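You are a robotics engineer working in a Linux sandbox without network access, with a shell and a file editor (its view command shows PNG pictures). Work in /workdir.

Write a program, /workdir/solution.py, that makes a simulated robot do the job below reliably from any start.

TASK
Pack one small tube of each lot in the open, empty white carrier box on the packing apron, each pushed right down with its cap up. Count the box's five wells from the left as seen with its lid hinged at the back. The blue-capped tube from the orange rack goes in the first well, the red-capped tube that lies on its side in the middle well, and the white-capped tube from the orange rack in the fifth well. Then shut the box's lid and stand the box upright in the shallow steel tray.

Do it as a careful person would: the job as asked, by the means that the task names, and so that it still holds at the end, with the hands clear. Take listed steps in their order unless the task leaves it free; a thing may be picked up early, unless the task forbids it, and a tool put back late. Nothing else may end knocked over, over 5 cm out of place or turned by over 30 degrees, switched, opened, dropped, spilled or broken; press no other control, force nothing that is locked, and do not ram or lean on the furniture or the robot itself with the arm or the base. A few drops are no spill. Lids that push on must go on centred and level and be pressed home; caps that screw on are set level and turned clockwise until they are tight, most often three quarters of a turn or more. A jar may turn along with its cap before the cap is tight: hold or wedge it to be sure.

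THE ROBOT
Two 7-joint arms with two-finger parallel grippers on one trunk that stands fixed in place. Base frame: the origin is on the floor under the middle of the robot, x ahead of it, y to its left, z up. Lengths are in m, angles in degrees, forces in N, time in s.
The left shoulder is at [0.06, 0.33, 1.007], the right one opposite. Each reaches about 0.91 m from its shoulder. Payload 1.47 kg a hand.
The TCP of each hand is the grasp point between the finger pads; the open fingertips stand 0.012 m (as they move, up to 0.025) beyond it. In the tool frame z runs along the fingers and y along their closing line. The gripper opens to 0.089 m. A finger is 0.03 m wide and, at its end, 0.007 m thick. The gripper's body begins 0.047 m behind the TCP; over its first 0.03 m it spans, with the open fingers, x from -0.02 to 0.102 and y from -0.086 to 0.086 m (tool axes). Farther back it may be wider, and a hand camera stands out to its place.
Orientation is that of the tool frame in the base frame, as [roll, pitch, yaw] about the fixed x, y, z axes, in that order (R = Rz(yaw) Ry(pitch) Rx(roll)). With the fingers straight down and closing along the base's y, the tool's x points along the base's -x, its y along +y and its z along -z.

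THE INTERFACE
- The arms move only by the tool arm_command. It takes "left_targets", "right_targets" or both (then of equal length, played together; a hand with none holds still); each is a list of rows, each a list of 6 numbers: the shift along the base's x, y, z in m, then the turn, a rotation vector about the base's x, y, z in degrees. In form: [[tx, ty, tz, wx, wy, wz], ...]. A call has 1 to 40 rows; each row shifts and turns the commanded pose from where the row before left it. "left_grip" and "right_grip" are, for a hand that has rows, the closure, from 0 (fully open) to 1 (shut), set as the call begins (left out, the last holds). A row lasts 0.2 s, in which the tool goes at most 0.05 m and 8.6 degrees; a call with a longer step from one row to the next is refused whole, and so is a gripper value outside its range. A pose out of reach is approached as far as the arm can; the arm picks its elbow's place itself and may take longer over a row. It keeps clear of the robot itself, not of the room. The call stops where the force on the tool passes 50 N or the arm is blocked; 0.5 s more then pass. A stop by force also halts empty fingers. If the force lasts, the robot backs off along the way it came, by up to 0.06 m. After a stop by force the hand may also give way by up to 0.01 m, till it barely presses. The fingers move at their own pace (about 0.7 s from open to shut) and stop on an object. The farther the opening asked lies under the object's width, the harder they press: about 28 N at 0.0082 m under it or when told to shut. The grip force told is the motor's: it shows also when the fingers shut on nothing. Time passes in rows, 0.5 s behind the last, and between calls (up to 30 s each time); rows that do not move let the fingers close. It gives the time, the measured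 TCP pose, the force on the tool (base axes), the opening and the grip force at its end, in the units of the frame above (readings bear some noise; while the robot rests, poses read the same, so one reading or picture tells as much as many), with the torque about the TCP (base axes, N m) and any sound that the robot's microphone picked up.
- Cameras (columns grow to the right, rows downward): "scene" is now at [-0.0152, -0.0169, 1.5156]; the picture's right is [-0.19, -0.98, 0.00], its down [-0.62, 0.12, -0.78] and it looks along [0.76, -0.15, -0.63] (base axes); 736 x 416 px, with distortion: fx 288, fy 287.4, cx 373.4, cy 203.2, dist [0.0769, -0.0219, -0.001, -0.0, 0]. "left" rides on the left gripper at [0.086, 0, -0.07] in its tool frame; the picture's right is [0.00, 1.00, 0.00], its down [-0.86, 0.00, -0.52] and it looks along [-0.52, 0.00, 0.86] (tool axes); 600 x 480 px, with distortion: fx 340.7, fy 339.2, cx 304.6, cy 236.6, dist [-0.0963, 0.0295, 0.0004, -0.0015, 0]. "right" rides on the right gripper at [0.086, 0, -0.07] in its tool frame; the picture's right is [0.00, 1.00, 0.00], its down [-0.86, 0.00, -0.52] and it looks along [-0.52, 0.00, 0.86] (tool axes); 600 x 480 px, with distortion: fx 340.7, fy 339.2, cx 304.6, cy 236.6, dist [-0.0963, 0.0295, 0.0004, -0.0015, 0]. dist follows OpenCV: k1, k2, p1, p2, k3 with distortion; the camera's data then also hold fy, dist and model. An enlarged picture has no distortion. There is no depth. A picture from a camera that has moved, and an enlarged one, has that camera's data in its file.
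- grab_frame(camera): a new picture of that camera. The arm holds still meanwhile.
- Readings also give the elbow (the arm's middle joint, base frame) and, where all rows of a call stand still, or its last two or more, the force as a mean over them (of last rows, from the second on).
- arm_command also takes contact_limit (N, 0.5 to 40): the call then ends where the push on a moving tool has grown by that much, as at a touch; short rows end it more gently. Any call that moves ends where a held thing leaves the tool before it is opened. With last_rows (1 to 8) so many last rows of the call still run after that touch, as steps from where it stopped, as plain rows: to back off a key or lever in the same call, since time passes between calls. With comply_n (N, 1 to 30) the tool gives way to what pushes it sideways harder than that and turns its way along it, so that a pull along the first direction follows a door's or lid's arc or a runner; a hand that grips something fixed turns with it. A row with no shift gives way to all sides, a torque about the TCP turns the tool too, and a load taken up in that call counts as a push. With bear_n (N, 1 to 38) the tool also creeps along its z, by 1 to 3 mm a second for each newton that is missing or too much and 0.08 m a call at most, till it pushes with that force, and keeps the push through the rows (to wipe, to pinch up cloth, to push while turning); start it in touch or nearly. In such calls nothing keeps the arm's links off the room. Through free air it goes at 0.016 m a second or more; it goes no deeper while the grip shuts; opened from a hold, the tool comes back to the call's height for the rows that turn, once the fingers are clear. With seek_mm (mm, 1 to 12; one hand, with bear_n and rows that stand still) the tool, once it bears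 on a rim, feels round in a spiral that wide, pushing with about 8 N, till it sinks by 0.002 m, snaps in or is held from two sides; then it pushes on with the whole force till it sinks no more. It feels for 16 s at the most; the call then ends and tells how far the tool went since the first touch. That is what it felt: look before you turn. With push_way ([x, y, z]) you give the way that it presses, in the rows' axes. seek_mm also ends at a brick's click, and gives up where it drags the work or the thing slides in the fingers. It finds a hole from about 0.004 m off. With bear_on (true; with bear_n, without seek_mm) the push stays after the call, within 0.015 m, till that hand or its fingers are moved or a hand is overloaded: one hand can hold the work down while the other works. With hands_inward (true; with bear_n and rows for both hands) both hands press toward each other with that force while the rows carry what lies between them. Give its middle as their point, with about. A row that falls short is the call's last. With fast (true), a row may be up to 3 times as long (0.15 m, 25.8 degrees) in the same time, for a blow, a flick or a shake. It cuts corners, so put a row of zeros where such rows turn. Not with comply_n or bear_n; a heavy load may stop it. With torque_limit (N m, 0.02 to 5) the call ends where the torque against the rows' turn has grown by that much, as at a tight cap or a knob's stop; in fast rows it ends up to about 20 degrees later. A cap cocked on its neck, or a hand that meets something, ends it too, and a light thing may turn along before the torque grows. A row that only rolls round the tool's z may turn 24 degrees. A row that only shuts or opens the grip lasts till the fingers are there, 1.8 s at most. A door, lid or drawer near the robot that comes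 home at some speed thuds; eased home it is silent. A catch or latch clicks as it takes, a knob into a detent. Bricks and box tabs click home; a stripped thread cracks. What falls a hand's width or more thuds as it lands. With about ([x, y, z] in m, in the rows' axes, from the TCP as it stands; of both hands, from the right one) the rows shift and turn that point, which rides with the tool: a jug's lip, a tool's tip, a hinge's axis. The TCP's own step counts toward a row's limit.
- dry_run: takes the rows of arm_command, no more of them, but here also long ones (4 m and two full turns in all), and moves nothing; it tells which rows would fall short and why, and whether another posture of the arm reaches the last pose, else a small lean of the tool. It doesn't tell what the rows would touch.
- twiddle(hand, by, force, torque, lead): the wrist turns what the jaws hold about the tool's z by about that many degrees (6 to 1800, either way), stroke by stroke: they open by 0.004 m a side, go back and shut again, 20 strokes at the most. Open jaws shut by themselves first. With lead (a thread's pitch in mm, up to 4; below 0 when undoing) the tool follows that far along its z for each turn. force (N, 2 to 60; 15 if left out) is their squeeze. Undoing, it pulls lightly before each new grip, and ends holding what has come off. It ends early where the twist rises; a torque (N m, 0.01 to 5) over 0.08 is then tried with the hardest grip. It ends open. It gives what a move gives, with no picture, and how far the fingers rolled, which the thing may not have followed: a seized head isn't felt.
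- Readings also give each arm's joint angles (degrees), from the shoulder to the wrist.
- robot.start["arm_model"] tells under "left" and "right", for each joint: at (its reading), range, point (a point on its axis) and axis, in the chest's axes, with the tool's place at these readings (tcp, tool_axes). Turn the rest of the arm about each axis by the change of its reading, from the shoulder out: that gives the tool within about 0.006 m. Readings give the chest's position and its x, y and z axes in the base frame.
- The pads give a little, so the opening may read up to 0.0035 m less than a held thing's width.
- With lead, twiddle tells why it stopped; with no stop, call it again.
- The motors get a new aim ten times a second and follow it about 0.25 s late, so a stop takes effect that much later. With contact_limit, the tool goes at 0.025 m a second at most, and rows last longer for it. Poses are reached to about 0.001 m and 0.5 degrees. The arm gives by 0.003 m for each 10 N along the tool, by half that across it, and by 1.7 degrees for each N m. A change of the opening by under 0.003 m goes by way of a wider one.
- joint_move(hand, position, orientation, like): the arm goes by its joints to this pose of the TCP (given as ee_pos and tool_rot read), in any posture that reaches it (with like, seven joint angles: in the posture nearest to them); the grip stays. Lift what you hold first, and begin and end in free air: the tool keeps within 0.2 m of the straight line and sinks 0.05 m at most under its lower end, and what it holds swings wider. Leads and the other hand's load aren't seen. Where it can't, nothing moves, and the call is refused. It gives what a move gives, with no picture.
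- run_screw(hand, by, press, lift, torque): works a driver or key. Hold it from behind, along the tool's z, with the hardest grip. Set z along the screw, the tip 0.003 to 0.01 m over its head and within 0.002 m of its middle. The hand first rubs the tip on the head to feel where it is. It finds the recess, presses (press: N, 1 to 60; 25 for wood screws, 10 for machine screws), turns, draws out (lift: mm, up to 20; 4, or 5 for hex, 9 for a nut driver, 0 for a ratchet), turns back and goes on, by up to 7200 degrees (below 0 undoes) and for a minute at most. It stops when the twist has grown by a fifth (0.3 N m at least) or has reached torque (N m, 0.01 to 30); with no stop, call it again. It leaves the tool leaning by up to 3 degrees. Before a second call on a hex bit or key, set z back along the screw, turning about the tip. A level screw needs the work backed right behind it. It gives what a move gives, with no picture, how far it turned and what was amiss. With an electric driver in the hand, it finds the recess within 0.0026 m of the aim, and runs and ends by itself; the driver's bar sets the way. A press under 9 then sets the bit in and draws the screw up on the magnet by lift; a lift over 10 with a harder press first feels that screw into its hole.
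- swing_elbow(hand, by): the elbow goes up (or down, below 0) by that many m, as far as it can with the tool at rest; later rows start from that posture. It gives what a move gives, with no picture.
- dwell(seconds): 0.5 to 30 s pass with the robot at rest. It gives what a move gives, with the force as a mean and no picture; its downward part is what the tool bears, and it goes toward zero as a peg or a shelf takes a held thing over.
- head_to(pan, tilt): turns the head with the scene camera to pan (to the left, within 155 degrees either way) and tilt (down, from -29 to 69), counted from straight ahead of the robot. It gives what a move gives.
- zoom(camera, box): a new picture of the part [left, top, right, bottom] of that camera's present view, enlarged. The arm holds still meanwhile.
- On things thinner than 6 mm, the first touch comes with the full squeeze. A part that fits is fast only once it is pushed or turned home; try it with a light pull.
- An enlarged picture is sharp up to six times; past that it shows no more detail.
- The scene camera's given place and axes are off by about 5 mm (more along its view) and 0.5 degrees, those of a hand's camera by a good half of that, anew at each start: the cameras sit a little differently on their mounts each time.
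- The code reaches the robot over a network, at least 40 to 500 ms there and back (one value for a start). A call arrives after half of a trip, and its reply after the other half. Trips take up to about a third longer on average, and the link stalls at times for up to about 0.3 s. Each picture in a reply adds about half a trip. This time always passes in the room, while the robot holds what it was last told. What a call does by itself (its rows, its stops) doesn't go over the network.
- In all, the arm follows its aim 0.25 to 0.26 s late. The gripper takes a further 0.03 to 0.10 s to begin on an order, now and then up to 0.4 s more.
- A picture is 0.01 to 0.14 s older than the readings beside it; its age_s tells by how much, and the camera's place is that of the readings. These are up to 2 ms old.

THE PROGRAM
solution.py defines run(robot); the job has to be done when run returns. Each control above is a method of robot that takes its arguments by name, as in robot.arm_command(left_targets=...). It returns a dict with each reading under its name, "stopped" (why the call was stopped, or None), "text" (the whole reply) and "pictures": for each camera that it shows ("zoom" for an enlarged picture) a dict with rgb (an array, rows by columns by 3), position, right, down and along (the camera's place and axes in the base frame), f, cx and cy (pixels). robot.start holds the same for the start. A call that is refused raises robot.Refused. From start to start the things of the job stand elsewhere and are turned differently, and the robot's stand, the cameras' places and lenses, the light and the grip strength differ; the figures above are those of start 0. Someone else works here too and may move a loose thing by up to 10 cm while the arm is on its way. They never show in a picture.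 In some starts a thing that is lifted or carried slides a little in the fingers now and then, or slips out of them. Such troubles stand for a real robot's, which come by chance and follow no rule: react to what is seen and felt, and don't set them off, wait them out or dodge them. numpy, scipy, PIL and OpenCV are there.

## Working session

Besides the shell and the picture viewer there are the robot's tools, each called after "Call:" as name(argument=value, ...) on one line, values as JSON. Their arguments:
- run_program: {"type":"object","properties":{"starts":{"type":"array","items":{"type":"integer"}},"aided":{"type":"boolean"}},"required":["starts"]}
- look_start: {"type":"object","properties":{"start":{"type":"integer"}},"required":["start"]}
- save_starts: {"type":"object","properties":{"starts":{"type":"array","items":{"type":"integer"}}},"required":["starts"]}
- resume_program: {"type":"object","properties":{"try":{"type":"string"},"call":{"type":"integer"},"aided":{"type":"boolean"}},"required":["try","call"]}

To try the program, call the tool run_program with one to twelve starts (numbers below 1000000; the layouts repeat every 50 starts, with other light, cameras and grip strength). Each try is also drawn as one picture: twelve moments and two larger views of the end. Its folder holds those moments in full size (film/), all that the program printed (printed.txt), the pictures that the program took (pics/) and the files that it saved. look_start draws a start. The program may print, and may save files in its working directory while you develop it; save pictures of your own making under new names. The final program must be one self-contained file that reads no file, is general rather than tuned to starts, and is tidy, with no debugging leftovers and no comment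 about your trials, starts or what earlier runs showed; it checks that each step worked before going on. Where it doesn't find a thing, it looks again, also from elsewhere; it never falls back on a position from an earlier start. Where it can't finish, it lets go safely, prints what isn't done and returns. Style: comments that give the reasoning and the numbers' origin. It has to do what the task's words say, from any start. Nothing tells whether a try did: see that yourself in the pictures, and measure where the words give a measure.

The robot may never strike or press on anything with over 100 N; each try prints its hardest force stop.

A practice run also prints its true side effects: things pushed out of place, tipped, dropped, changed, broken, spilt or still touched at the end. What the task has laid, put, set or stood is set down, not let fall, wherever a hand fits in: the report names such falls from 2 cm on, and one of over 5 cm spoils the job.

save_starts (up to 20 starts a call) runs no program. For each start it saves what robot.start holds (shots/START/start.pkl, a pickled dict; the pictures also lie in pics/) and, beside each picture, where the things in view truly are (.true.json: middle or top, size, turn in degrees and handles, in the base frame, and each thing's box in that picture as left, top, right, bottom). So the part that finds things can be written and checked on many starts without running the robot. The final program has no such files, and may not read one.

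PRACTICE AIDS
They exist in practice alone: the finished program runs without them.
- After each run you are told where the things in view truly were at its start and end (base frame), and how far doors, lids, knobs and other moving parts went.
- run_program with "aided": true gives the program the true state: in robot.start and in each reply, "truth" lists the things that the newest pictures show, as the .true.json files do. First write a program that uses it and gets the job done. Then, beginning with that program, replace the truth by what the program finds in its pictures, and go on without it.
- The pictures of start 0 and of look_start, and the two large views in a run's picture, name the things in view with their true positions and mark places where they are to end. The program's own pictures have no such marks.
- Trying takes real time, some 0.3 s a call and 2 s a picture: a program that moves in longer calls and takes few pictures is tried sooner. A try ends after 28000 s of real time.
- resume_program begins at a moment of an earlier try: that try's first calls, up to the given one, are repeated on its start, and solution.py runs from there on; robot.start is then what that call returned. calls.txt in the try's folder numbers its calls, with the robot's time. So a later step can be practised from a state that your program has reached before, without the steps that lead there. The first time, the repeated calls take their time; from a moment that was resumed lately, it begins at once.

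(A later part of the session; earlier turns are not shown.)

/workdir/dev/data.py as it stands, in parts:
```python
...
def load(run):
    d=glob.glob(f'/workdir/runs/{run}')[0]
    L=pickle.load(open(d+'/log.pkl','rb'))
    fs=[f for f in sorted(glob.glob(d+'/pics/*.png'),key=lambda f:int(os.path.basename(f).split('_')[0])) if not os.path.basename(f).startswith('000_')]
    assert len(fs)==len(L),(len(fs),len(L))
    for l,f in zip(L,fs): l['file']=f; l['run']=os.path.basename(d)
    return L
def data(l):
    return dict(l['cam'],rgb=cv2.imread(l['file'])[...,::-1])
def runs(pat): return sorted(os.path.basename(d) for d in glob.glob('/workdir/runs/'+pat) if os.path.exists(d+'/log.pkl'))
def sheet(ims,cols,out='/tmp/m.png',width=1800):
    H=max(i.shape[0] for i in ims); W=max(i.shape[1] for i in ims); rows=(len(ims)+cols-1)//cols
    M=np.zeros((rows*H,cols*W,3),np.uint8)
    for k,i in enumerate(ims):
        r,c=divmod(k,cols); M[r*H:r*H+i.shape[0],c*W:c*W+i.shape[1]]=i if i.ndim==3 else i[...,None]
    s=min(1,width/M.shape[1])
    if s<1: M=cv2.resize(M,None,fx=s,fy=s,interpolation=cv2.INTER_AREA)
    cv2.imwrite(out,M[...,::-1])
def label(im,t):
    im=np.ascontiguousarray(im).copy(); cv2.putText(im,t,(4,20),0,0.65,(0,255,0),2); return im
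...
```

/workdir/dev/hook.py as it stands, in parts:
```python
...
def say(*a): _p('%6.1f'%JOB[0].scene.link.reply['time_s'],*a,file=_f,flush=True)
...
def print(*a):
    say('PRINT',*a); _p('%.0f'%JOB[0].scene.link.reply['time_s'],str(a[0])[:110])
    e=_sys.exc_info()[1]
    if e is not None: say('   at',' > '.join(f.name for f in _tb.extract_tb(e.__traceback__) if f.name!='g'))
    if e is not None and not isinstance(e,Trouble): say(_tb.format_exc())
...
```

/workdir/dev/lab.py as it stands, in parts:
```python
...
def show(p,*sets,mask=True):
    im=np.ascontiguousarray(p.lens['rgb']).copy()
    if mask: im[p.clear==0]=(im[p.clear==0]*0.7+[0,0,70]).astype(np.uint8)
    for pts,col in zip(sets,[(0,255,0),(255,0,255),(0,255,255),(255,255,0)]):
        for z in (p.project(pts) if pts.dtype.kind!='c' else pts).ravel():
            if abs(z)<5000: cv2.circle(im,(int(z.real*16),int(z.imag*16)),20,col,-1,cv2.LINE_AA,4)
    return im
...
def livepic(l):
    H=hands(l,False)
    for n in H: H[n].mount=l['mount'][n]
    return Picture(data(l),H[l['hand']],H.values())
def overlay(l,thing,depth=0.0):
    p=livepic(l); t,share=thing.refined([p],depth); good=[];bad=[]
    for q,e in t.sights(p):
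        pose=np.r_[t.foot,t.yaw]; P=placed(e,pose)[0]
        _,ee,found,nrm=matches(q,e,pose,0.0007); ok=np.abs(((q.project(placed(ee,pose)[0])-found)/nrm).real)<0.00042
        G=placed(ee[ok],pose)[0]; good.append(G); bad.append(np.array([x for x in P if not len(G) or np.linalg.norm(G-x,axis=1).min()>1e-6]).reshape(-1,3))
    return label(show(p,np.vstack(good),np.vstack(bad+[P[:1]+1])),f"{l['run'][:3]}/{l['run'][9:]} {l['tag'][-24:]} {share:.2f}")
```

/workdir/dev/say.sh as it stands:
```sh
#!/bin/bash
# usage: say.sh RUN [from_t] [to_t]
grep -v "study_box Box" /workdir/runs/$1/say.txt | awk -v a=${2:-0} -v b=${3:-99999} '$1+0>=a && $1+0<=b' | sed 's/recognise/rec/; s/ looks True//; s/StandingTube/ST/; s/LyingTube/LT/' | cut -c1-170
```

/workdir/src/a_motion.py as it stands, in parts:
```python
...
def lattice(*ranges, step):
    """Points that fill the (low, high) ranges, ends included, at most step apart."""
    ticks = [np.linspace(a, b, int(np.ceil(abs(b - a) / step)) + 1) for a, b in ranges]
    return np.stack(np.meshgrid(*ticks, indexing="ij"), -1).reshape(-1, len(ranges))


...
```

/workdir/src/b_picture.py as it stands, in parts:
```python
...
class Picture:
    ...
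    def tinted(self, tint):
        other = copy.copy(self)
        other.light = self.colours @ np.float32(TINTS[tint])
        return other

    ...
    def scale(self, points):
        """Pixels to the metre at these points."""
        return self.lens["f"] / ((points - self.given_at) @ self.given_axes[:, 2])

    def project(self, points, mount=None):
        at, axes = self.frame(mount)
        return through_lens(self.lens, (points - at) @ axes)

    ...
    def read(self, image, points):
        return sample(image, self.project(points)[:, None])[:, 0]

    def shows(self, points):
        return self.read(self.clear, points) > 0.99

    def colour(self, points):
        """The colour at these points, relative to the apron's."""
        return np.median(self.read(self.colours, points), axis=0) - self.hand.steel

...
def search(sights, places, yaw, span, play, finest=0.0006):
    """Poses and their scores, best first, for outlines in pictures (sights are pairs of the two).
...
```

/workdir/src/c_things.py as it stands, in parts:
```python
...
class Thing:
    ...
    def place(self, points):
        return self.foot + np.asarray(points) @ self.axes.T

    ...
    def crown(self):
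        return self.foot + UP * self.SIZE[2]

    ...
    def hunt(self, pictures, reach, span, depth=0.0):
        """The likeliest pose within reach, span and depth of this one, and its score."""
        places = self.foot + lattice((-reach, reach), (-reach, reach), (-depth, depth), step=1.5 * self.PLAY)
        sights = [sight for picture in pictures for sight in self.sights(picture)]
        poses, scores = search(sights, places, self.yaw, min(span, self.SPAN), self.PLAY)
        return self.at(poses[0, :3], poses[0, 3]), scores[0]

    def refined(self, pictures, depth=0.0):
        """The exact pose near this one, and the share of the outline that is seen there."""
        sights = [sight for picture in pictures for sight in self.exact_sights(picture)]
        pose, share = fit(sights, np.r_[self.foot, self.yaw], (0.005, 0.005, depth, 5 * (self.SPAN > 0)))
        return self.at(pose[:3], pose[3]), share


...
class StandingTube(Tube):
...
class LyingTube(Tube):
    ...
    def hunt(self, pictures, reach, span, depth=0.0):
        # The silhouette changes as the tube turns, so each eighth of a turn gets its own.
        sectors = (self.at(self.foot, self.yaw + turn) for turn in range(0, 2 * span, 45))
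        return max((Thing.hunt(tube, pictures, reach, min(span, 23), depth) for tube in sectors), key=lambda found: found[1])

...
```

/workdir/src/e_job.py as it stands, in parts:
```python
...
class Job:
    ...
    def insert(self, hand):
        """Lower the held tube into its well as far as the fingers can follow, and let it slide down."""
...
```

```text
truly, parts that move: box lid turns from 0 (shut) to 115 (open) degrees: 120 at the start, -0 to 121.9 on the way, 0 at the end; print button slides from 0 (shut) to 4 (open) mm: -0 at the start, -0 to -0 on the way, -0 at the end; shipping carton left flap turns from -90 (shut) to 60 (open) degrees: 7 at the start, 7 to 7 on the way, 7 at the end; printer lid turns from 0 (shut) to 105 (open) degrees: -0 at the start, -0 to -0 on the way, -0 at the end; check scale tare button slides from 0 (shut) to 2 (open) mm: -0 at the start, -0 to -0 on the way, -0 at the end; top drawer slides from 0 (shut) to 340 (open) mm: 0 at the start, 0 to 0 on the way, 0 at the end; check button slides from 0 (shut) to 4 (open) mm: -0 at the start, -0 to -0 on the way, -0 at the end; box lid turns from 0 (shut) to 115 (open) degrees: 120 at the start, 120 to 120 on the way, 120 at the end
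355 Trouble: the right hand lost what it held
595 Done: the three tubes are packed, and the shut box stands in the tray.

start 60: the program ran to its end; ended at 484 s after 259 calls; force stops 0; side effects: none; picture: runs/026_start60/film.png
truly, at the start (base frame, m): small tube middle [0.757, -0.186, 0.846], turned -90.0 degrees; first well of the carrier box in dial pocket 4 top [0.608, 0.127, 0.822], turned -47.0 degrees; racked small tube middle [0.757, -0.108, 0.846], turned -90.0 degrees; last well of the carrier box in dial pocket 4 top [0.648, 0.083, 0.822], turned -47.0 degrees; red-capped old-lot tube middle [0.653, 0.003, 0.826], turned 0.0 degrees; middle well of the carrier box in dial pocket 4 top [0.628, 0.105, 0.822], turned -47.0 degrees; box lid middle [0.641, 0.117, 0.883], turned to 120.0 degrees (shut 0.0, open 115.0); carrier box middle [0.628, 0.105, 0.845], turned -47.0 degrees; steel tray middle [0.614, -0.362, 0.828], turned -130.0 degrees; print button middle [0.763, -0.565, 0.9], slid to -0.0 (shut 0.0, open 0.004); reject bin middle [0.715, -0.86, 0.855], turned -94.0 degrees; label printer cord middle [0.796, -0.672, 0.831]; shipping carton left flap middle [0.712, -0.969, 0.904], turned to 7.0 degrees (shut -90.0, open 60.0); label printer middle [0.801, -0.535, 0.857], turned -90.0 degrees; label printer plug middle [0.852, -0.727, 0.872], turned -90.0 degrees; printer lid middle [0.841, -0.535, 0.902], turned to -0.0 degrees (shut 0.0, open 105.0)
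truly, at the end (base frame, m): small tube middle [0.631, -0.34, 0.849], turned -138.0 degrees; first well of the carrier box in dial pocket 4 top [0.631, -0.339, 0.826], turned -130.0 degrees; racked small tube middle [0.592, -0.385, 0.849], turned -156.0 degrees; last well of the carrier box in dial pocket 4 top [0.592, -0.385, 0.826], turned -130.0 degrees; red-capped old-lot tube middle [0.612, -0.363, 0.849], turned -56.0 degrees; middle well of the carrier box in dial pocket 4 top [0.612, -0.362, 0.826], turned -130.0 degrees; box lid middle [0.61, -0.361, 0.875], turned to 0.0 degrees (shut 0.0, open 115.0); carrier box middle [0.612, -0.362, 0.849], turned -130.0 degrees; steel tray middle [0.614, -0.362, 0.828], turned -130.0 degrees; print button middle [0.763, -0.565, 0.9], slid to -0.0 (shut 0.0, open 0.004); index button middle [0.795, 0.463, 0.895], slid to -0.0 (shut 0.0, open 0.004); check button middle [0.795, 0.399, 0.895], slid to -0.0 (shut 0.0, open 0.004); reset button middle [0.795, 0.527, 0.895], slid to -0.0 (shut 0.0, open 0.004); emergency stop button middle [0.8, 0.591, 0.916], slid to 0.0 (shut 0.0, open 0.007); label printer middle [0.801, -0.535, 0.857], turned -90.0 degrees; printer lid middle [0.841, -0.535, 0.902], turned to -0.0 degrees (shut 0.0, open 105.0)
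truly, parts that move: box lid turns from 0 (shut) to 115 (open) degrees: 120 at the start, -0 to 120.2 on the way, 0 at the end; print button slides from 0 (shut) to 4 (open) mm: -0 at the start, -0 to -0 on the way, -0 at the end; shipping carton left flap turns from -90 (shut) to 60 (open) degrees: 7 at the start, 7 to 7 on the way, 7 at the end; printer lid turns from 0 (shut) to 105 (open) degrees: -0 at the start, -0 to -0 on the way, -0 at the end; check scale tare button slides from 0 (shut) to 2 (open) mm: -0 at the start, -0 to -0 on the way, -0 at the end; top drawer slides from 0 (shut) to 340 (open) mm: 0 at the start, 0 to 0 on the way, 0 at the end; check button slides from 0 (shut) to 4 (open) mm: -0 at the start, -0 to -0 on the way, -0 at the end; box lid turns from 0 (shut) to 115 (open) degrees: 120 at the start, 120 to 120 on the way, 120 at the end
484 Done: the three tubes are packed, and the shut box stands in the tray.

start 61: the program ran to its end; ended at 530 s after 283 calls; force stops 0; side effects: none; picture: runs/026_start61/film.png
truly, at the start (base frame, m): small tube middle [0.757, -0.236, 0.846], turned -90.0 degrees; first well of the carrier box in dial pocket 4 top [0.629, 0.026, 0.822], turned 43.0 degrees; racked small tube middle [0.757, -0.158, 0.846], turned -90.0 degrees; last well of the carrier box in dial pocket 4 top [0.673, 0.066, 0.822], turned 43.0 degrees; red-capped old-lot tube middle [0.653, -0.047, 0.826], turned 0.0 degrees; middle well of the carrier box in dial pocket 4 top [0.651, 0.046, 0.822], turned 43.0 degrees; box lid middle [0.639, 0.058, 0.883], turned to 120.0 degrees (shut 0.0, open 115.0); carrier box middle [0.651, 0.046, 0.845], turned 43.0 degrees; steel tray middle [0.502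, -0.067, 0.828], turned 89.0 degrees
truly, at the end (base frame, m): small tube middle [0.501, -0.036, 0.849], turned -90.0 degrees; first well of the carrier box in dial pocket 4 top [0.502, -0.037, 0.826], turned -91.0 degrees; racked small tube middle [0.501, -0.097, 0.849], turned -105.0 degrees; last well of the carrier box in dial pocket 4 top [0.501, -0.097, 0.826], turned -91.0 degrees; red-capped old-lot tube middle [0.501, -0.066, 0.849], turned -15.0 degrees; middle well of the carrier box in dial pocket 4 top [0.501, -0.067, 0.826], turned -91.0 degrees; box lid middle [0.499, -0.067, 0.875], turned to 0.1 degrees (shut 0.0, open 115.0); carrier box middle [0.501, -0.067, 0.849], turned -91.0 degrees; steel tray middle [0.502, -0.067, 0.828], turned 89.0 degrees; reset button middle [0.796, 0.477, 0.895], slid to -0.0 (shut 0.0, open 0.004); index button middle [0.796, 0.413, 0.895], slid to -0.0 (shut 0.0, open 0.004); emergency stop button middle [0.8, 0.541, 0.916], slid to 0.0 (shut 0.0, open 0.007); print button middle [0.763, -0.615, 0.9], slid to -0.0 (shut 0.0, open 0.004); check button middle [0.796, 0.348, 0.895], slid to -0.0 (shut 0.0, open 0.004); label printer middle [0.801, -0.585, 0.857], turned -90.0 degrees; printer lid middle [0.841, -0.585, 0.902], turned to -0.0 degrees (shut 0.0, open 105.0)
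truly, parts that move: box lid turns from 0 (shut) to 115 (open) degrees: 120 at the start, -0 to 120 on the way, 0.1 at the end; check button slides from 0 (shut) to 4 (open) mm: -0 at the start, -0 to -0 on the way, -0 at the end; index button slides from 0 (shut) to 4 (open) mm: -0 at the start, -0 to -0 on the way, -0 at the end; print button slides from 0 (shut) to 4 (open) mm: -0 at the start, -0 to -0 on the way, -0 at the end; printer lid turns from 0 (shut) to 105 (open) degrees: -0 at the start, -0 to -0 on the way, -0 at the end; check scale tare button slides from 0 (shut) to 2 (open) mm: -0 at the start, -0 to -0 on the way, -0 at the end; box lid turns from 0 (shut) to 115 (open) degrees: 120 at the start, 120 to 120 on the way, 120 at the end; top drawer slides from 0 (shut) to 340 (open) mm: 0 at the start, 0 to 0 on the way, 0 at the end
530 Done: the three tubes are packed, and the shut box stands in the tray.

start 62: the program ran to its end; ended at 1643 s after 1024 calls; force stops 0; side effects: none; picture: runs/026_start62/film.png
truly, at the start (base frame, m): small tube middle [0.757, -0.186, 0.846], turned -90.0 degrees; first well of the carrier box in dial pocket 4 top [0.689, 0.098, 0.822], turned 123.0 degrees; racked small tube middle [0.757, -0.108, 0.846], turned -90.0 degrees; last well of the carrier box in dial pocket 4 top [0.657, 0.148, 0.822], turned 123.0 degrees; red-capped old-lot tube middle [0.653, 0.003, 0.826], turned 0.0 degrees; middle well of the carrier box in dial pocket 4 top [0.673, 0.123, 0.822], turned 123.0 degrees; box lid middle [0.659, 0.114, 0.883], turned to 120.0 degrees (shut 0.0, open 115.0); carrier box middle [0.673, 0.123, 0.845], turned 123.0 degrees; steel tray middle [0.528, 0.027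, 0.828], turned 162.0 degrees; print button middle [0.763, -0.565, 0.9], slid to -0.0 (shut 0.0, open 0.004)
truly, at the end (base frame, m): small tube middle [0.626, -0.129, 0.845], turned -105.0 degrees; first well of the carrier box in dial pocket 4 top [0.626, -0.129, 0.822], turned -89.0 degrees; racked small tube middle [0.61, -0.194, 0.844], turned -129.0 degrees; last well of the carrier box in dial pocket 4 top [0.627, -0.189, 0.822], turned -89.0 degrees; red-capped old-lot tube middle [0.626, -0.16, 0.845], turned -15.0 degrees; middle well of the carrier box in dial pocket 4 top [0.626, -0.159, 0.822], turned -89.0 degrees; box lid middle [0.643, -0.159, 0.883], turned to 120.1 degrees (shut 0.0, open 115.0); carrier box middle [0.626, -0.159, 0.845], turned -89.0 degrees; steel tray middle [0.528, 0.027, 0.828], turned 162.0 degrees; print button middle [0.763, -0.565, 0.9], slid to -0.0 (shut 0.0, open 0.004); index button middle [0.796, 0.463, 0.895], slid to -0.0 (shut 0.0, open 0.004); check button middle [0.796, 0.398, 0.895], slid to -0.0 (shut 0.0, open 0.004); reset button middle [0.796, 0.527, 0.895], slid to -0.0 (shut 0.0, open 0.004); emergency stop button middle [0.8, 0.591, 0.916], slid to 0.0 (shut 0.0, open 0.007); label printer middle [0.801, -0.535, 0.857], turned -90.0 degrees; printer lid middle [0.841, -0.535, 0.902], turned to -0.0 degrees (shut 0.0, open 105.0)
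truly, parts that move: box lid turns from 0 (shut) to 115 (open) degrees: 120 at the start, 119.9 to 120.1 on the way, 120.1 at the end; print button slides from 0 (shut) to 4 (open) mm: -0 at the start, -0 to -0 on the way, -0 at the end; check button slides from 0 (shut) to 4 (open) mm: -0 at the start, -0 to -0 on the way, -0 at the end; top drawer slides from 0 (shut) to 340 (open) mm: 0 at the start, 0 to 0 on the way, 0 at the end; check scale tare button slides from 0 (shut) to 2 (open) mm: -0 at the start, -0 to -0 on the way, -0 at the end; printer lid turns from 0 (shut) to 105 (open) degrees: -0 at the start, -0 to -0 on the way, -0 at the end; box lid turns from 0 (shut) to 115 (open) degrees: 120 at the start, 120 to 120 on the way, 120 at the end; index button slides from 0 (shut) to 4 (open) mm: -0 at the start, -0 to -0 on the way, -0 at the end
205 Trouble: the right hand lost what it held
528 Trouble: the right hand lost what it held
642 Trouble: the right hand lost what it held
643 Trouble: the left arm was stopped: stopped in row 1 (right hand): the held thing left the tool; the commanded 
715 Trouble: the white tube is not seen in its well
903 Trouble: not found: white tube
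1120 Trouble: not found: white tube
1377 Trouble: not found: white tube
1607 Trouble: not found: white tube
1643 Not done: the white-capped tube is not packed; the lid is not known to be shut; the box is not known to stand

start 63: the program ran to its end; ended at 480 s after 271 calls; force stops 0; side effects: none; picture: runs/026_start63/film.png
truly, at the start (base frame, m): small tube middle [0.757, -0.136, 0.846], turned -90.0 degrees; first well of the carrier box in dial pocket 4 top [0.708, 0.111, 0.822], turned 152.0 degrees; racked small tube middle [0.757, -0.058, 0.846], turned -90.0 degrees; last well of the carrier box in dial pocket 4 top [0.654, 0.139, 0.822], turned 152.0 degrees; red-capped old-lot tube middle [0.653, 0.053, 0.826], turned 0.0 degrees; middle well of the carrier box in dial pocket 4 top [0.681, 0.125, 0.822], turned 152.0 degrees; box lid middle [0.673, 0.11, 0.883], turned to 120.0 degrees (shut 0.0, open 115.0); carrier box middle [0.681, 0.125, 0.845], turned 152.0 degrees; steel tray middle [0.572, -0.349, 0.828], turned -176.0 degrees; tube rack middle [0.77, -0.11, 0.831], turned -90.0 degrees
truly, at the end (base frame, m): small tube middle [0.603, -0.349, 0.849], turned 158.0 degrees; first well of the carrier box in dial pocket 4 top [0.603, -0.348, 0.826], turned -176.0 degrees; racked small tube middle [0.543, -0.352, 0.849], turned 165.0 degrees; last well of the carrier box in dial pocket 4 top [0.543, -0.352, 0.826], turned -176.0 degrees; red-capped old-lot tube middle [0.573, -0.351, 0.849], turned -102.0 degrees; middle well of the carrier box in dial pocket 4 top [0.573, -0.35, 0.826], turned -176.0 degrees; box lid middle [0.573, -0.348, 0.875], turned to 0.0 degrees (shut 0.0, open 115.0); carrier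 box middle [0.573, -0.35, 0.849], turned -176.0 degrees; steel tray middle [0.572, -0.349, 0.828], turned -176.0 degrees; print button middle [0.763, -0.515, 0.9], slid to -0.0 (shut 0.0, open 0.004); check button middle [0.796, 0.448, 0.895], slid to -0.0 (shut 0.0, open 0.004); index button middle [0.796, 0.513, 0.895], slid to -0.0 (shut 0.0, open 0.004); reset button middle [0.796, 0.577, 0.895], slid to -0.0 (shut 0.0, open 0.004); label printer middle [0.801, -0.485, 0.857], turned -90.0 degrees; printer lid middle [0.841, -0.485, 0.902], turned to -0.0 degrees (shut 0.0, open 105.0); emergency stop button middle [0.8, 0.641, 0.916], slid to 0.0 (shut 0.0, open 0.007)
truly, parts that move: box lid turns from 0 (shut) to 115 (open) degrees: 120 at the start, -0 to 120.1 on the way, 0 at the end; print button slides from 0 (shut) to 4 (open) mm: -0 at the start, -0 to -0 on the way, -0 at the end; check scale tare button slides from 0 (shut) to 2 (open) mm: -0 at the start, -0 to -0 on the way, -0 at the end; printer lid turns from 0 (shut) to 105 (open) degrees: -0 at the start, -0 to -0 on the way, -0 at the end; box lid turns from 0 (shut) to 115 (open) degrees: 120 at the start, 120 to 120 on the way, 120 at the end; top drawer slides from 0 (shut) to 340 (open) mm: 0 at the start, 0 to 0 on the way, 0 at the end; box lid turns from 0 (shut) to 115 (open) degrees: -0 at the start, -0 to -0 on the way, -0 at the end; check button slides from 0 (shut) to 4 (open) mm: -0 at the start, -0 to -0 on the way, -0 at the end
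480 Done: the three tubes are packed, and the shut box stands in the tray.

start 67: the program ran to its end; ended at 492 s after 266 calls; force stops 0; side effects: none; picture: runs/026_start67/film.png
truly, at the start (base frame, m): small tube middle [0.757, -0.136, 0.846], turned -90.0 degrees; first well of the carrier box in dial pocket 4 top [0.636, 0.106, 0.822], turned 30.0 degrees; racked small tube middle [0.757, -0.058, 0.846], turned -90.0 degrees; last well of the carrier box in dial pocket 4 top [0.688, 0.136, 0.822], turned 30.0 degrees; red-capped old-lot tube middle [0.653, 0.053, 0.826], turned 0.0 degrees; middle well of the carrier box in dial pocket 4 top [0.662, 0.121, 0.822], turned 30.0 degrees; box lid middle [0.654, 0.136, 0.883], turned to 120.0 degrees (shut 0.0, open 115.0); carrier box middle [0.662, 0.121, 0.845], turned 30.0 degrees; steel tray middle [0.59, -0.084, 0.828], turned -27.0 degrees; check button middle [0.796, 0.448, 0.895], slid to -0.0 (shut 0.0, open 0.004)
truly, at the end (base frame, m): small tube middle [0.617, -0.098, 0.849], turned 127.0 degrees; first well of the carrier box in dial pocket 4 top [0.617, -0.097, 0.826], turned 153.0 degrees; racked small tube middle [0.564, -0.071, 0.849], turned 134.0 degrees; last well of the carrier box in dial pocket 4 top [0.564, -0.07, 0.826], turned 153.0 degrees; red-capped old-lot tube middle [0.59, -0.085, 0.849], turned -132.0 degrees; middle well of the carrier box in dial pocket 4 top [0.59, -0.084, 0.826], turned 153.0 degrees; box lid middle [0.591, -0.082, 0.875], turned to 0.0 degrees (shut 0.0, open 115.0); carrier box middle [0.59, -0.084, 0.849], turned 153.0 degrees; steel tray middle [0.59, -0.084, 0.828], turned -27.0 degrees; print button middle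 [0.763, -0.515, 0.9], slid to -0.0 (shut 0.0, open 0.004); check button middle [0.796, 0.448, 0.895], slid to -0.0 (shut 0.0, open 0.004); index button middle [0.796, 0.513, 0.895], slid to -0.0 (shut 0.0, open 0.004); reset button middle [0.796, 0.577, 0.895], slid to -0.0 (shut 0.0, open 0.004); label printer middle [0.801, -0.485, 0.857], turned -90.0 degrees; printer lid middle [0.841, -0.485, 0.902], turned to -0.0 degrees (shut 0.0, open 105.0); emergency stop button middle [0.8, 0.641, 0.916], slid to 0.0 (shut 0.0, open 0.007)
truly, parts that move: box lid turns from 0 (shut) to 115 (open) degrees: 120 at the start, -0 to 120 on the way, 0 at the end; check button slides from 0 (shut) to 4 (open) mm: -0 at the start, -0 to -0 on the way, -0 at the end; print button slides from 0 (shut) to 4 (open) mm: -0 at the start, -0 to -0 on the way, -0 at the end; check scale tare button slides from 0 (shut) to 2 (open) mm: -0 at the start, -0 to -0 on the way, -0 at the end; printer lid turns from 0 (shut) to 105 (open) degrees: -0 at the start, -0 to -0 on the way, -0 at the end; box lid turns from 0 (shut) to 115 (open) degrees: 120 at the start, 120 to 120 on the way, 120 at the end; top drawer slides from 0 (shut) to 340 (open) mm: 0 at the start, 0 to 0 on the way, 0 at the end; box lid turns from 0 (shut) to 115 (open) degrees: -0 at the start, -0 to -0 on the way, -0 at the end
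491 Done: the three tubes are packed, and the shut box stands in the tray.
```

```bash
cd /workdir; dev/say.sh 026_start62 615 905 | grep -v "share 0.[0-4]" | grep -v "looks False" | cut -c1-150 | head -50; cat > /tmp/o.py <<'E'
exec(open('/workdir/dev/lab.py').read())
L=load('026_start62')
ks=[k for k,l in enumerate(L) if 700<l['rep']['time_s']<716]
print([(k,L[k]['tag']) for k in ks]); print(L[ks[-1]]['T']['racked small tube'])
sheet([label(data(L[k])['rgb'],str(k)) for k in ks[:2]],2)
E
python3 /tmp/o.py
```

```text
 615.0    took right white opening 0.0127 yaw 16 lean 30 twist -8
 615.0 INSERT right
 625.2    #120 insert/confirm/rec Box box [0.626, -0.159, 0.821] -90 share 0.94 n2 err [ 0.38 -0.29] 0.1 tilt 0 z 0.845
 628.4 bottom [-15.53  -0.19  57.69] change [-0.56 -0.21  0.48]
 636.8    touch right insert z 0.9114 [-0.2, 0.8, -0.3]
 639.6    #124 insert/confirm/rec Box box [0.626, -0.159, 0.821] -90 share 0.93 n2 err [ 0.29 -0.23] 0.1 tilt 0 z 0.845
 642.2 STOP stopped in row 3 (right hand): the held thing left the tool; the commanded pose is now the measured one
 642.2 PRINT Trouble: the right hand lost what it held
 642.2    at attempt > work > insert > go > send
 642.2 CLEAR_UP
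 643.0 STOP stopped in row 1 (right hand): the held thing left the tool; the commanded pose is now the measured one
 643.0 PRINT Trouble: the left arm was stopped: stopped in row 1 (right hand): the held thing left the tool; the commanded pose is now the measured on
 643.0    at attempt > withdraw > release > send
 660.2    #127 survey/rec Rack rack [0.769, -0.161, 0.82] 90 share 0.98 n1 err [-1.16 -1.02] 179.8 tilt 0 z 0.831
 660.2    #128 survey/rec Tray tray [0.529, 0.029, 0.821] -19 share 0.98 n1 err [0.59 1.7 ] 178.9 tilt 0 z 0.828
 660.2    #131 survey/rec Box box [0.627, -0.159, 0.821] -90 share 1.00 n1 err [ 0.86 -0.33] -0.6 tilt 0 z 0.845
 685.5 studied right table 0.8205 [ 1.36  0.38 -6.36] [-0.32  0.32 -0.07] err [ 0.67 -0.44] -0.5 tilt 0 z 0.845
 708.5 PRESS left white
 714.6    #137 press/confirm/rec Box box [0.627, -0.159, 0.821] -89 share 1.00 n1 err [ 0.76 -0.3 ] 0.1 tilt 0 z 0.845
 714.6    #138 press/rec ST white [0.625, -0.187, 0.823] 0 share 0.50 n1 err [15.03  6.65] 129.0 tilt 1 z 0.844
 714.6    #140 press/rec ST white [0.628, -0.186, 0.837] 0 share 0.50 n1 err [17.71  8.16] 129.0 tilt 1 z 0.844
 714.6 PRINT Trouble: the white tube is not seen in its well
 714.6    at attempt > work > press
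 714.6 CLEAR_UP
 731.7    #143 survey/rec Rack rack [0.768, -0.162, 0.82] -90 share 0.93 n1 err [-1.54 -1.65] -0.2 tilt 0 z 0.831
 731.7    #144 survey/rec Tray tray [0.528, 0.028, 0.82] -19 share 1.00 n1 err [-0.03  1.44] 179.0 tilt 0 z 0.828
 731.7    #147 survey/rec Box box [0.626, -0.16, 0.821] -90 share 1.00 n1 err [ 0.44 -0.88] -0.5 tilt 0 z 0.845
 760.7    #170 survey/rec LT white [0.748, -0.511, 0.821] 90 share 0.52 n1 err [ 138.04 -316.98] -140.6 tilt 1 z 0.844
 792.6    #188 survey/rec LT white [0.789, 0.026, 0.821] 89 share 0.58 n1 err [178.86 219.72] -142.1 tilt 1 z 0.844
 792.6    #190 survey/rec LT white [0.789, 0.023, 0.821] -89 share 0.51 n1 err [178.96 216.73] 39.6 tilt 1 z 0.844
 792.6    #191 survey/rec LT white [0.789, -0.024, 0.821] 90 share 0.59 n1 err [178.57 169.5 ] -141.3 tilt 1 z 0.844
 792.6    #202 survey/rec ST white [0.743, -0.503, 0.821] 0 share 0.52 n1 err [ 133.25 -309.48] 129.0 tilt 1 z 0.844
 842.0    #216 survey/rec ST white [0.609, -0.197, 0.821] 0 share 0.55 n1 err [-0.66 -3.44] 129.0 tilt 1 z 0.844
 902.7 PRINT Trouble: not found: white tube
 902.7    at attempt > work > survey
 902.7 CLEAR_UP
[(137, 'press/confirm/recognise'), (138, 'press/recognise'), (139, 'press/recognise'), (140, 'press/recognise')]
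{'name': 'racked small tube', 'centre': [0.61, -0.194, 0.844], 'size': [0.013, 0.013, 0.047], 'yaw': -129.0, 'tilt': 1, 'foot_top_z': [0.82, 0.867]}
```

View /tmp/m.png

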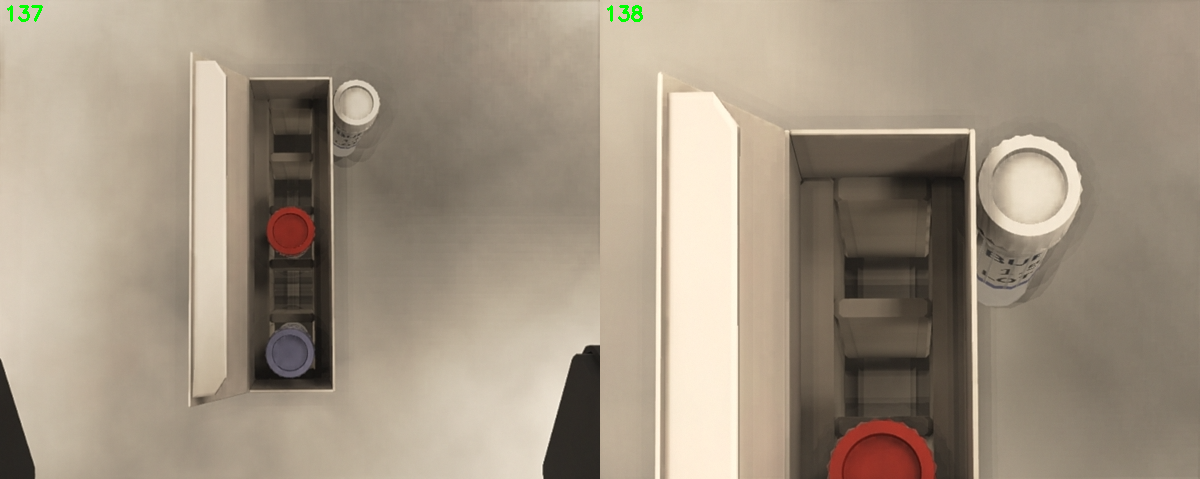

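```bash
cd /workdir; cat > /tmp/o.py <<'E'
exec(open('/workdir/dev/lab.py').read())
L=load('026_start62')
t=StandingTube([0.61,-0.194,0.8205],0,'white'); ims=[]
for k,l in enumerate(L):
    if 716<l['rep']['time_s']<903 and 'lookouts' in l['tag']:
        p=livepic(l); c=p.project(t.crown[None])[0]
        if not (40<c.real<560 and 40<c.imag<440): print(k,'out'); continue
        x,y=int(c.real),int(c.imag)
        ims.append(label(cv2.resize(show(p)[y-40:y+40,x-40:x+40],(300,300),interpolation=cv2.INTER_CUBIC),str(k)))
ims.append(cv2.resize(overlay(L[216],t.hunt([livepic(L[216])],0.012,0)[0]),(375,300))[:,40:340])
sheet(ims,5)
E
python3 /tmp/o.py
```

```text
141 out
183 out
```

View /tmp/m.png

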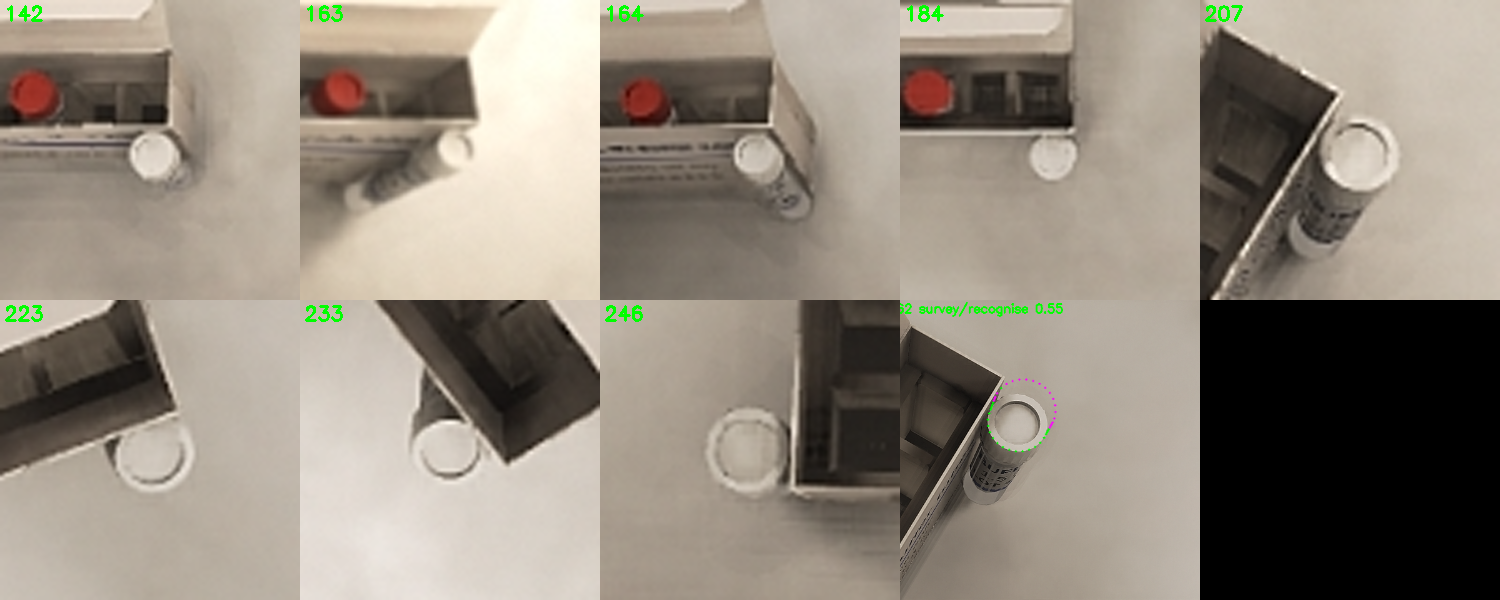

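```bash
cd /workdir; cat > dev/slips.py <<'E'
import sys,re; sys.path.insert(0,'/workdir/dev')
from data import *
TN={'blue':'small tube','red':'red-capped old-lot tube','white':'racked small tube','box':'carrier box'}
for r in runs(sys.argv[1]):
    try: L=pickle.load(open(f'/workdir/runs/{r}/log.pkl','rb')); S=open(f'/workdir/runs/{r}/say.txt').read().split('\n')
    except Exception: continue
    took=None
    for i,ln in enumerate(S):
        m=re.search(r'took (\w+) (\w+) .*lean (-?\d+)',ln)
        if m: took=m; t0=float(ln.split()[0])
        if 'lost what' in ln and took:
            t=float(ln.split()[0]); later=[l for l in L if l['rep']['time_s']>t+5 and 'T' in l]
            if not later: continue
            l=later[min(2,len(later)-1)]; T=l['T'][TN[took[2]]]; B=l['T']['carrier box']
            print(r,took[2],'lean',took[3],'after %.1f'%(t-t0),T['centre'],'tilt',T['tilt'],'from box',np.round(np.subtract(T['centre'][:2],B['centre'][:2]),3),S[i+1].split('>',2)[-1][:40]); took=None
E
python3 dev/slips.py '0[12]*'
```

```text
015_start16 red lean 60 after 5.0 [0.589, -0.042, 0.826] tilt 88 from box [ 0.078 -0.052]  insert > carry > go > send
015_start19 blue lean 30 after 9.2 [0.218, 0.131, 0.006] tilt 88 from box [-0.296  0.061]  insert > carry > go > send
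017_start19 red lean 60 after 6.0 [0.595, -0.091, 0.826] tilt 88 from box [0.016 0.12 ]  insert > carry > go > send
020_start1 box lean 55 after 14.2 [0.597, -0.021, 0.845] tilt 0 from box [0. 0.]  carry > go > send
020_start1 blue lean 30 after 6.9 [0.597, -0.128, 0.826] tilt 88 from box [-0.028  0.033]  insert > carry > go > send
020_start17 white lean 30 after 2.5 [0.756, -0.06, 0.846] tilt 0 from box [ 0.121 -0.091]  insert > carry > shift > send
020_start17 white lean 30 after 8.8 [0.599, 0.055, 0.826] tilt 88 from box [-0.036  0.024]  insert > carry > go > send
020_start4 box lean 55 after 18.8 [0.726, 0.073, 0.845] tilt 0 from box [0. 0.]  set_down > go > send
022_start0 red lean 60 after 7.3 [0.581, -0.041, 0.826] tilt 88 from box [-0.096 -0.001]  insert > carry > go > send
022_start0 white lean 30 after 4.7 [0.665, -0.172, 0.826] tilt 88 from box [-0.011 -0.132]  insert > carry > go > send
024_start13 blue lean 30 after 5.5 [0.687, -0.21, 0.843] tilt 0 from box [ 0.053 -0.099]  insert > carry > go > send
025_start15 blue lean 30 after 7.5 [0.602, -0.043, 0.826] tilt 88 from box [-0.031 -0.093]  insert > carry > go > send
025_start17 red lean 0 after 8.5 [0.668, 0.024, 0.826] tilt 88 from box [ 0.061 -0.096]  pick > lay_ready > move > carry > go > 
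025_start18 red lean 60 after 5.9 [0.618, 0.006, 0.826] tilt 88 from box [-0.017 -0.094]  insert > carry > go > send
025_start18 red lean 0 after 8.1 [0.619, 0.062, 0.826] tilt 88 from box [-0.018  0.142]  pick > lay_ready > move > carry > go > 
025_start18 red lean 60 after 4.9 [0.612, 0.071, 0.826] tilt 88 from box [-0.025  0.151]  insert > carry > go > send
025_start19 white lean 30 after 6.6 [0.58, -0.078, 0.826] tilt 88 from box [-0.007 -0.078]  insert > carry > go > send
026_start59 white lean 30 after 5.8 [0.609, -0.069, 0.843] tilt 0 from box [-0.028 -0.069]  insert > carry > go > send
026_start62 blue lean 30 after 4.0 [0.72, -0.199, 0.843] tilt 0 from box [ 0.094 -0.04 ]  insert > carry > go > send
026_start62 white lean 30 after 6.0 [0.604, -0.082, 0.843] tilt 0 from box [-0.022  0.077]  insert > carry > go > send
026_start62 white lean 30 after 27.2 [0.61, -0.194, 0.844] tilt 1 from box [-0.016 -0.035]  insert > go > send
```

```bash
cd /workdir; cat > dev/evw.py <<'E'
exec(open('/workdir/dev/lab.py').read())
def circle(r,z,n,sign=0):
    a=(np.arange(n)[:,None]+.5)/n*2*np.pi
    return np.column_stack([r*np.cos(a),r*np.sin(a),z+0*a,-np.sin(a),np.cos(a),0*a,sign+0*a])
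class W(StandingTube):
    R=0.0043
    def sights(self,p): return [(p.tinted('white'),np.vstack([circle(0.0063,0.047,24),circle(self.R,0.047,20)]))]
def cases(pat):
    for r in runs(pat):
        try: L=load(r)
        except AssertionError: continue
        for k,l in enumerate(L):
            T=l['T'].get('racked small tube')
            if not T or T['tilt']>3 or not l['tag'].endswith('recognise'): continue
            p=livepic(l); t=StandingTube(np.r_[T['centre'][:2],T['foot_top_z'][0]],0,'white')
            c=p.project(t.crown[None])[0]; w=600/p.scale(t.crown)
            if abs(c-(300+240j))<120 and w<0.13 and p.shows(t.crown[None])[0]:
                B=l['T']['carrier box']; where='steel' if t.foot[2]<0.8212 else 'well' if np.hypot(*(t.foot[:2]-B['centre'][:2]))<0.035 else 'rack'
                yield r,k,l,p,t,where
if __name__=='__main__':
  ims=[]
  for r,k,l,p,t,where in cases(sys.argv[1]):
    depth=0 if l['mount'][l['hand']].any() else 0.012; out=''
    for K in (StandingTube,W):
        f,s=K(t.foot,0,'white').hunt([p],0.012,0,depth)[0].refined([p],depth)
        out+=f" | {s:.2f} {1000*(f.foot-t.foot)[:2]}"
    col=p.colour(f.place(f.CAP+[0,0,0.004]+lattice((-0.003,0.003),(-0.003,0.003),(0,0),step=0.002)))
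    print(r,k,where,l['tag'][:6],depth,out,'%.2f'%col.mean())
    if where=='steel' and len(ims)<12: ims.append(overlay(l,f))
  sheet(ims,4)
E
python3 dev/evw.py '026_start[56][92]' | head -70
```

```text
026_start59 10 rack survey 0.012  | 0.95 [-1.62 -0.46] | 0.84 [3.41 2.88] 0.28
026_start59 45 rack pick/c 0  | 0.95 [-0.1  -0.55] | 0.77 [-0.07 -0.56] 0.33
026_start59 46 rack pick/c 0  | 1.00 [ 0.1  -0.48] | 0.80 [ 0.1 -0.5] 0.13
026_start59 56 steel survey 0  | 1.00 [-0.1  -0.15] | 0.77 [ 0.03 -0.1 ] 0.10
026_start59 57 steel survey 0  | 0.45 [ 1.2  -5.97] | 0.84 [-0.29 -1.27] 0.20
026_start59 58 steel survey 0  | 0.45 [ 1.2  -5.98] | 0.86 [-0.3  -1.26] 0.19
026_start59 59 steel survey 0  | 1.00 [-0.12 -0.06] | 0.75 [ 0.02 -0.05] 0.11
026_start59 65 steel pick/c 0  | 0.93 [-0.27 -0.45] | 0.84 [-0.37 -0.46] 0.18
026_start59 66 steel pick/c 0  | 0.93 [-0.21 -0.21] | 0.77 [-0.09 -0.13] -0.03
026_start59 72 well press/ 0  | 0.91 [-0.43 -0.71] | 1.00 [-0.44 -0.84] 0.11
026_start62 10 rack survey 0.012  | 0.98 [4.75 2.79] | 0.82 [10.06  6.24] 0.21
026_start62 34 rack survey 0  | 0.98 [ 0.29 -1.2 ] | 0.75 [ 0.7  -1.25] 0.18
026_start62 41 rack survey 0  | 0.98 [ 0.26 -1.2 ] | 0.68 [ 0.72 -1.04] 0.15
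026_start62 44 rack survey 0  | 0.95 [ 0.23 -1.15] | 0.73 [ 0.7  -1.16] 0.26
026_start62 47 rack survey 0  | 0.98 [ 0.29 -1.13] | 0.70 [ 0.73 -1.1 ] 0.13
026_start62 51 rack survey 0  | 0.82 [ 0.61 -1.16] | 0.64 [ 1.15 -0.94] 0.20
026_start62 55 rack survey 0  | 0.84 [ 0.65 -1.07] | 0.68 [ 1.14 -0.92] 0.23
026_start62 62 rack survey 0  | 1.00 [ 0.16 -0.49] | 0.75 [ 0.26 -0.53] 0.17
026_start62 96 rack pick/c 0  | 1.00 [ 0.08 -0.26] | 0.89 [-0.14 -0.32] 0.20
026_start62 97 rack pick/c 0  | 1.00 [-0.06 -0.13] | 0.77 [ 0.14 -0.12] 0.07
026_start62 109 steel survey 0  | 0.84 [ 0.66 -0.93] | 0.75 [ 0.83 -1.45] 0.28
026_start62 111 steel survey 0  | 1.00 [ 1.42 -0.18] | 0.75 [ 1.52 -0.17] 0.09
026_start62 117 steel pick/c 0  | 0.95 [ 0.06 -0.25] | 0.84 [-0.1  -0.29] 0.01
026_start62 118 steel pick/c 0  | 0.93 [ 0.76 -0.24] | 0.86 [1.01 0.03] -0.08
026_start62 140 steel press/ 0  | 0.70 [-0.37 -0.03] | 0.82 [-0.66 -0.38] 0.19
026_start62 174 steel survey 0  | 0.36 [-2.2   2.43] | 0.50 [1.15 0.17] 0.29
026_start62 216 steel survey 0  | 0.55 [-0.62 -3.7 ] | 0.77 [-0.57 -0.46] 0.02
026_start62 298 steel survey 0  | 0.36 [-1.95  1.99] | 0.48 [1.   0.22] 0.38
026_start62 423 steel survey 0  | 0.32 [-2.06  2.45] | 0.57 [1.4  0.45] 0.31
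026_start62 468 steel survey 0  | 0.55 [-0.73 -3.5 ] | 0.66 [0.23 1.14] 0.07
026_start62 548 steel survey 0  | 0.32 [-2.11  2.24] | 0.52 [1.   0.31] 0.30
026_start62 593 steel survey 0  | 0.55 [-0.29 -3.28] | 0.73 [-0.85 -0.07] 0.09
```

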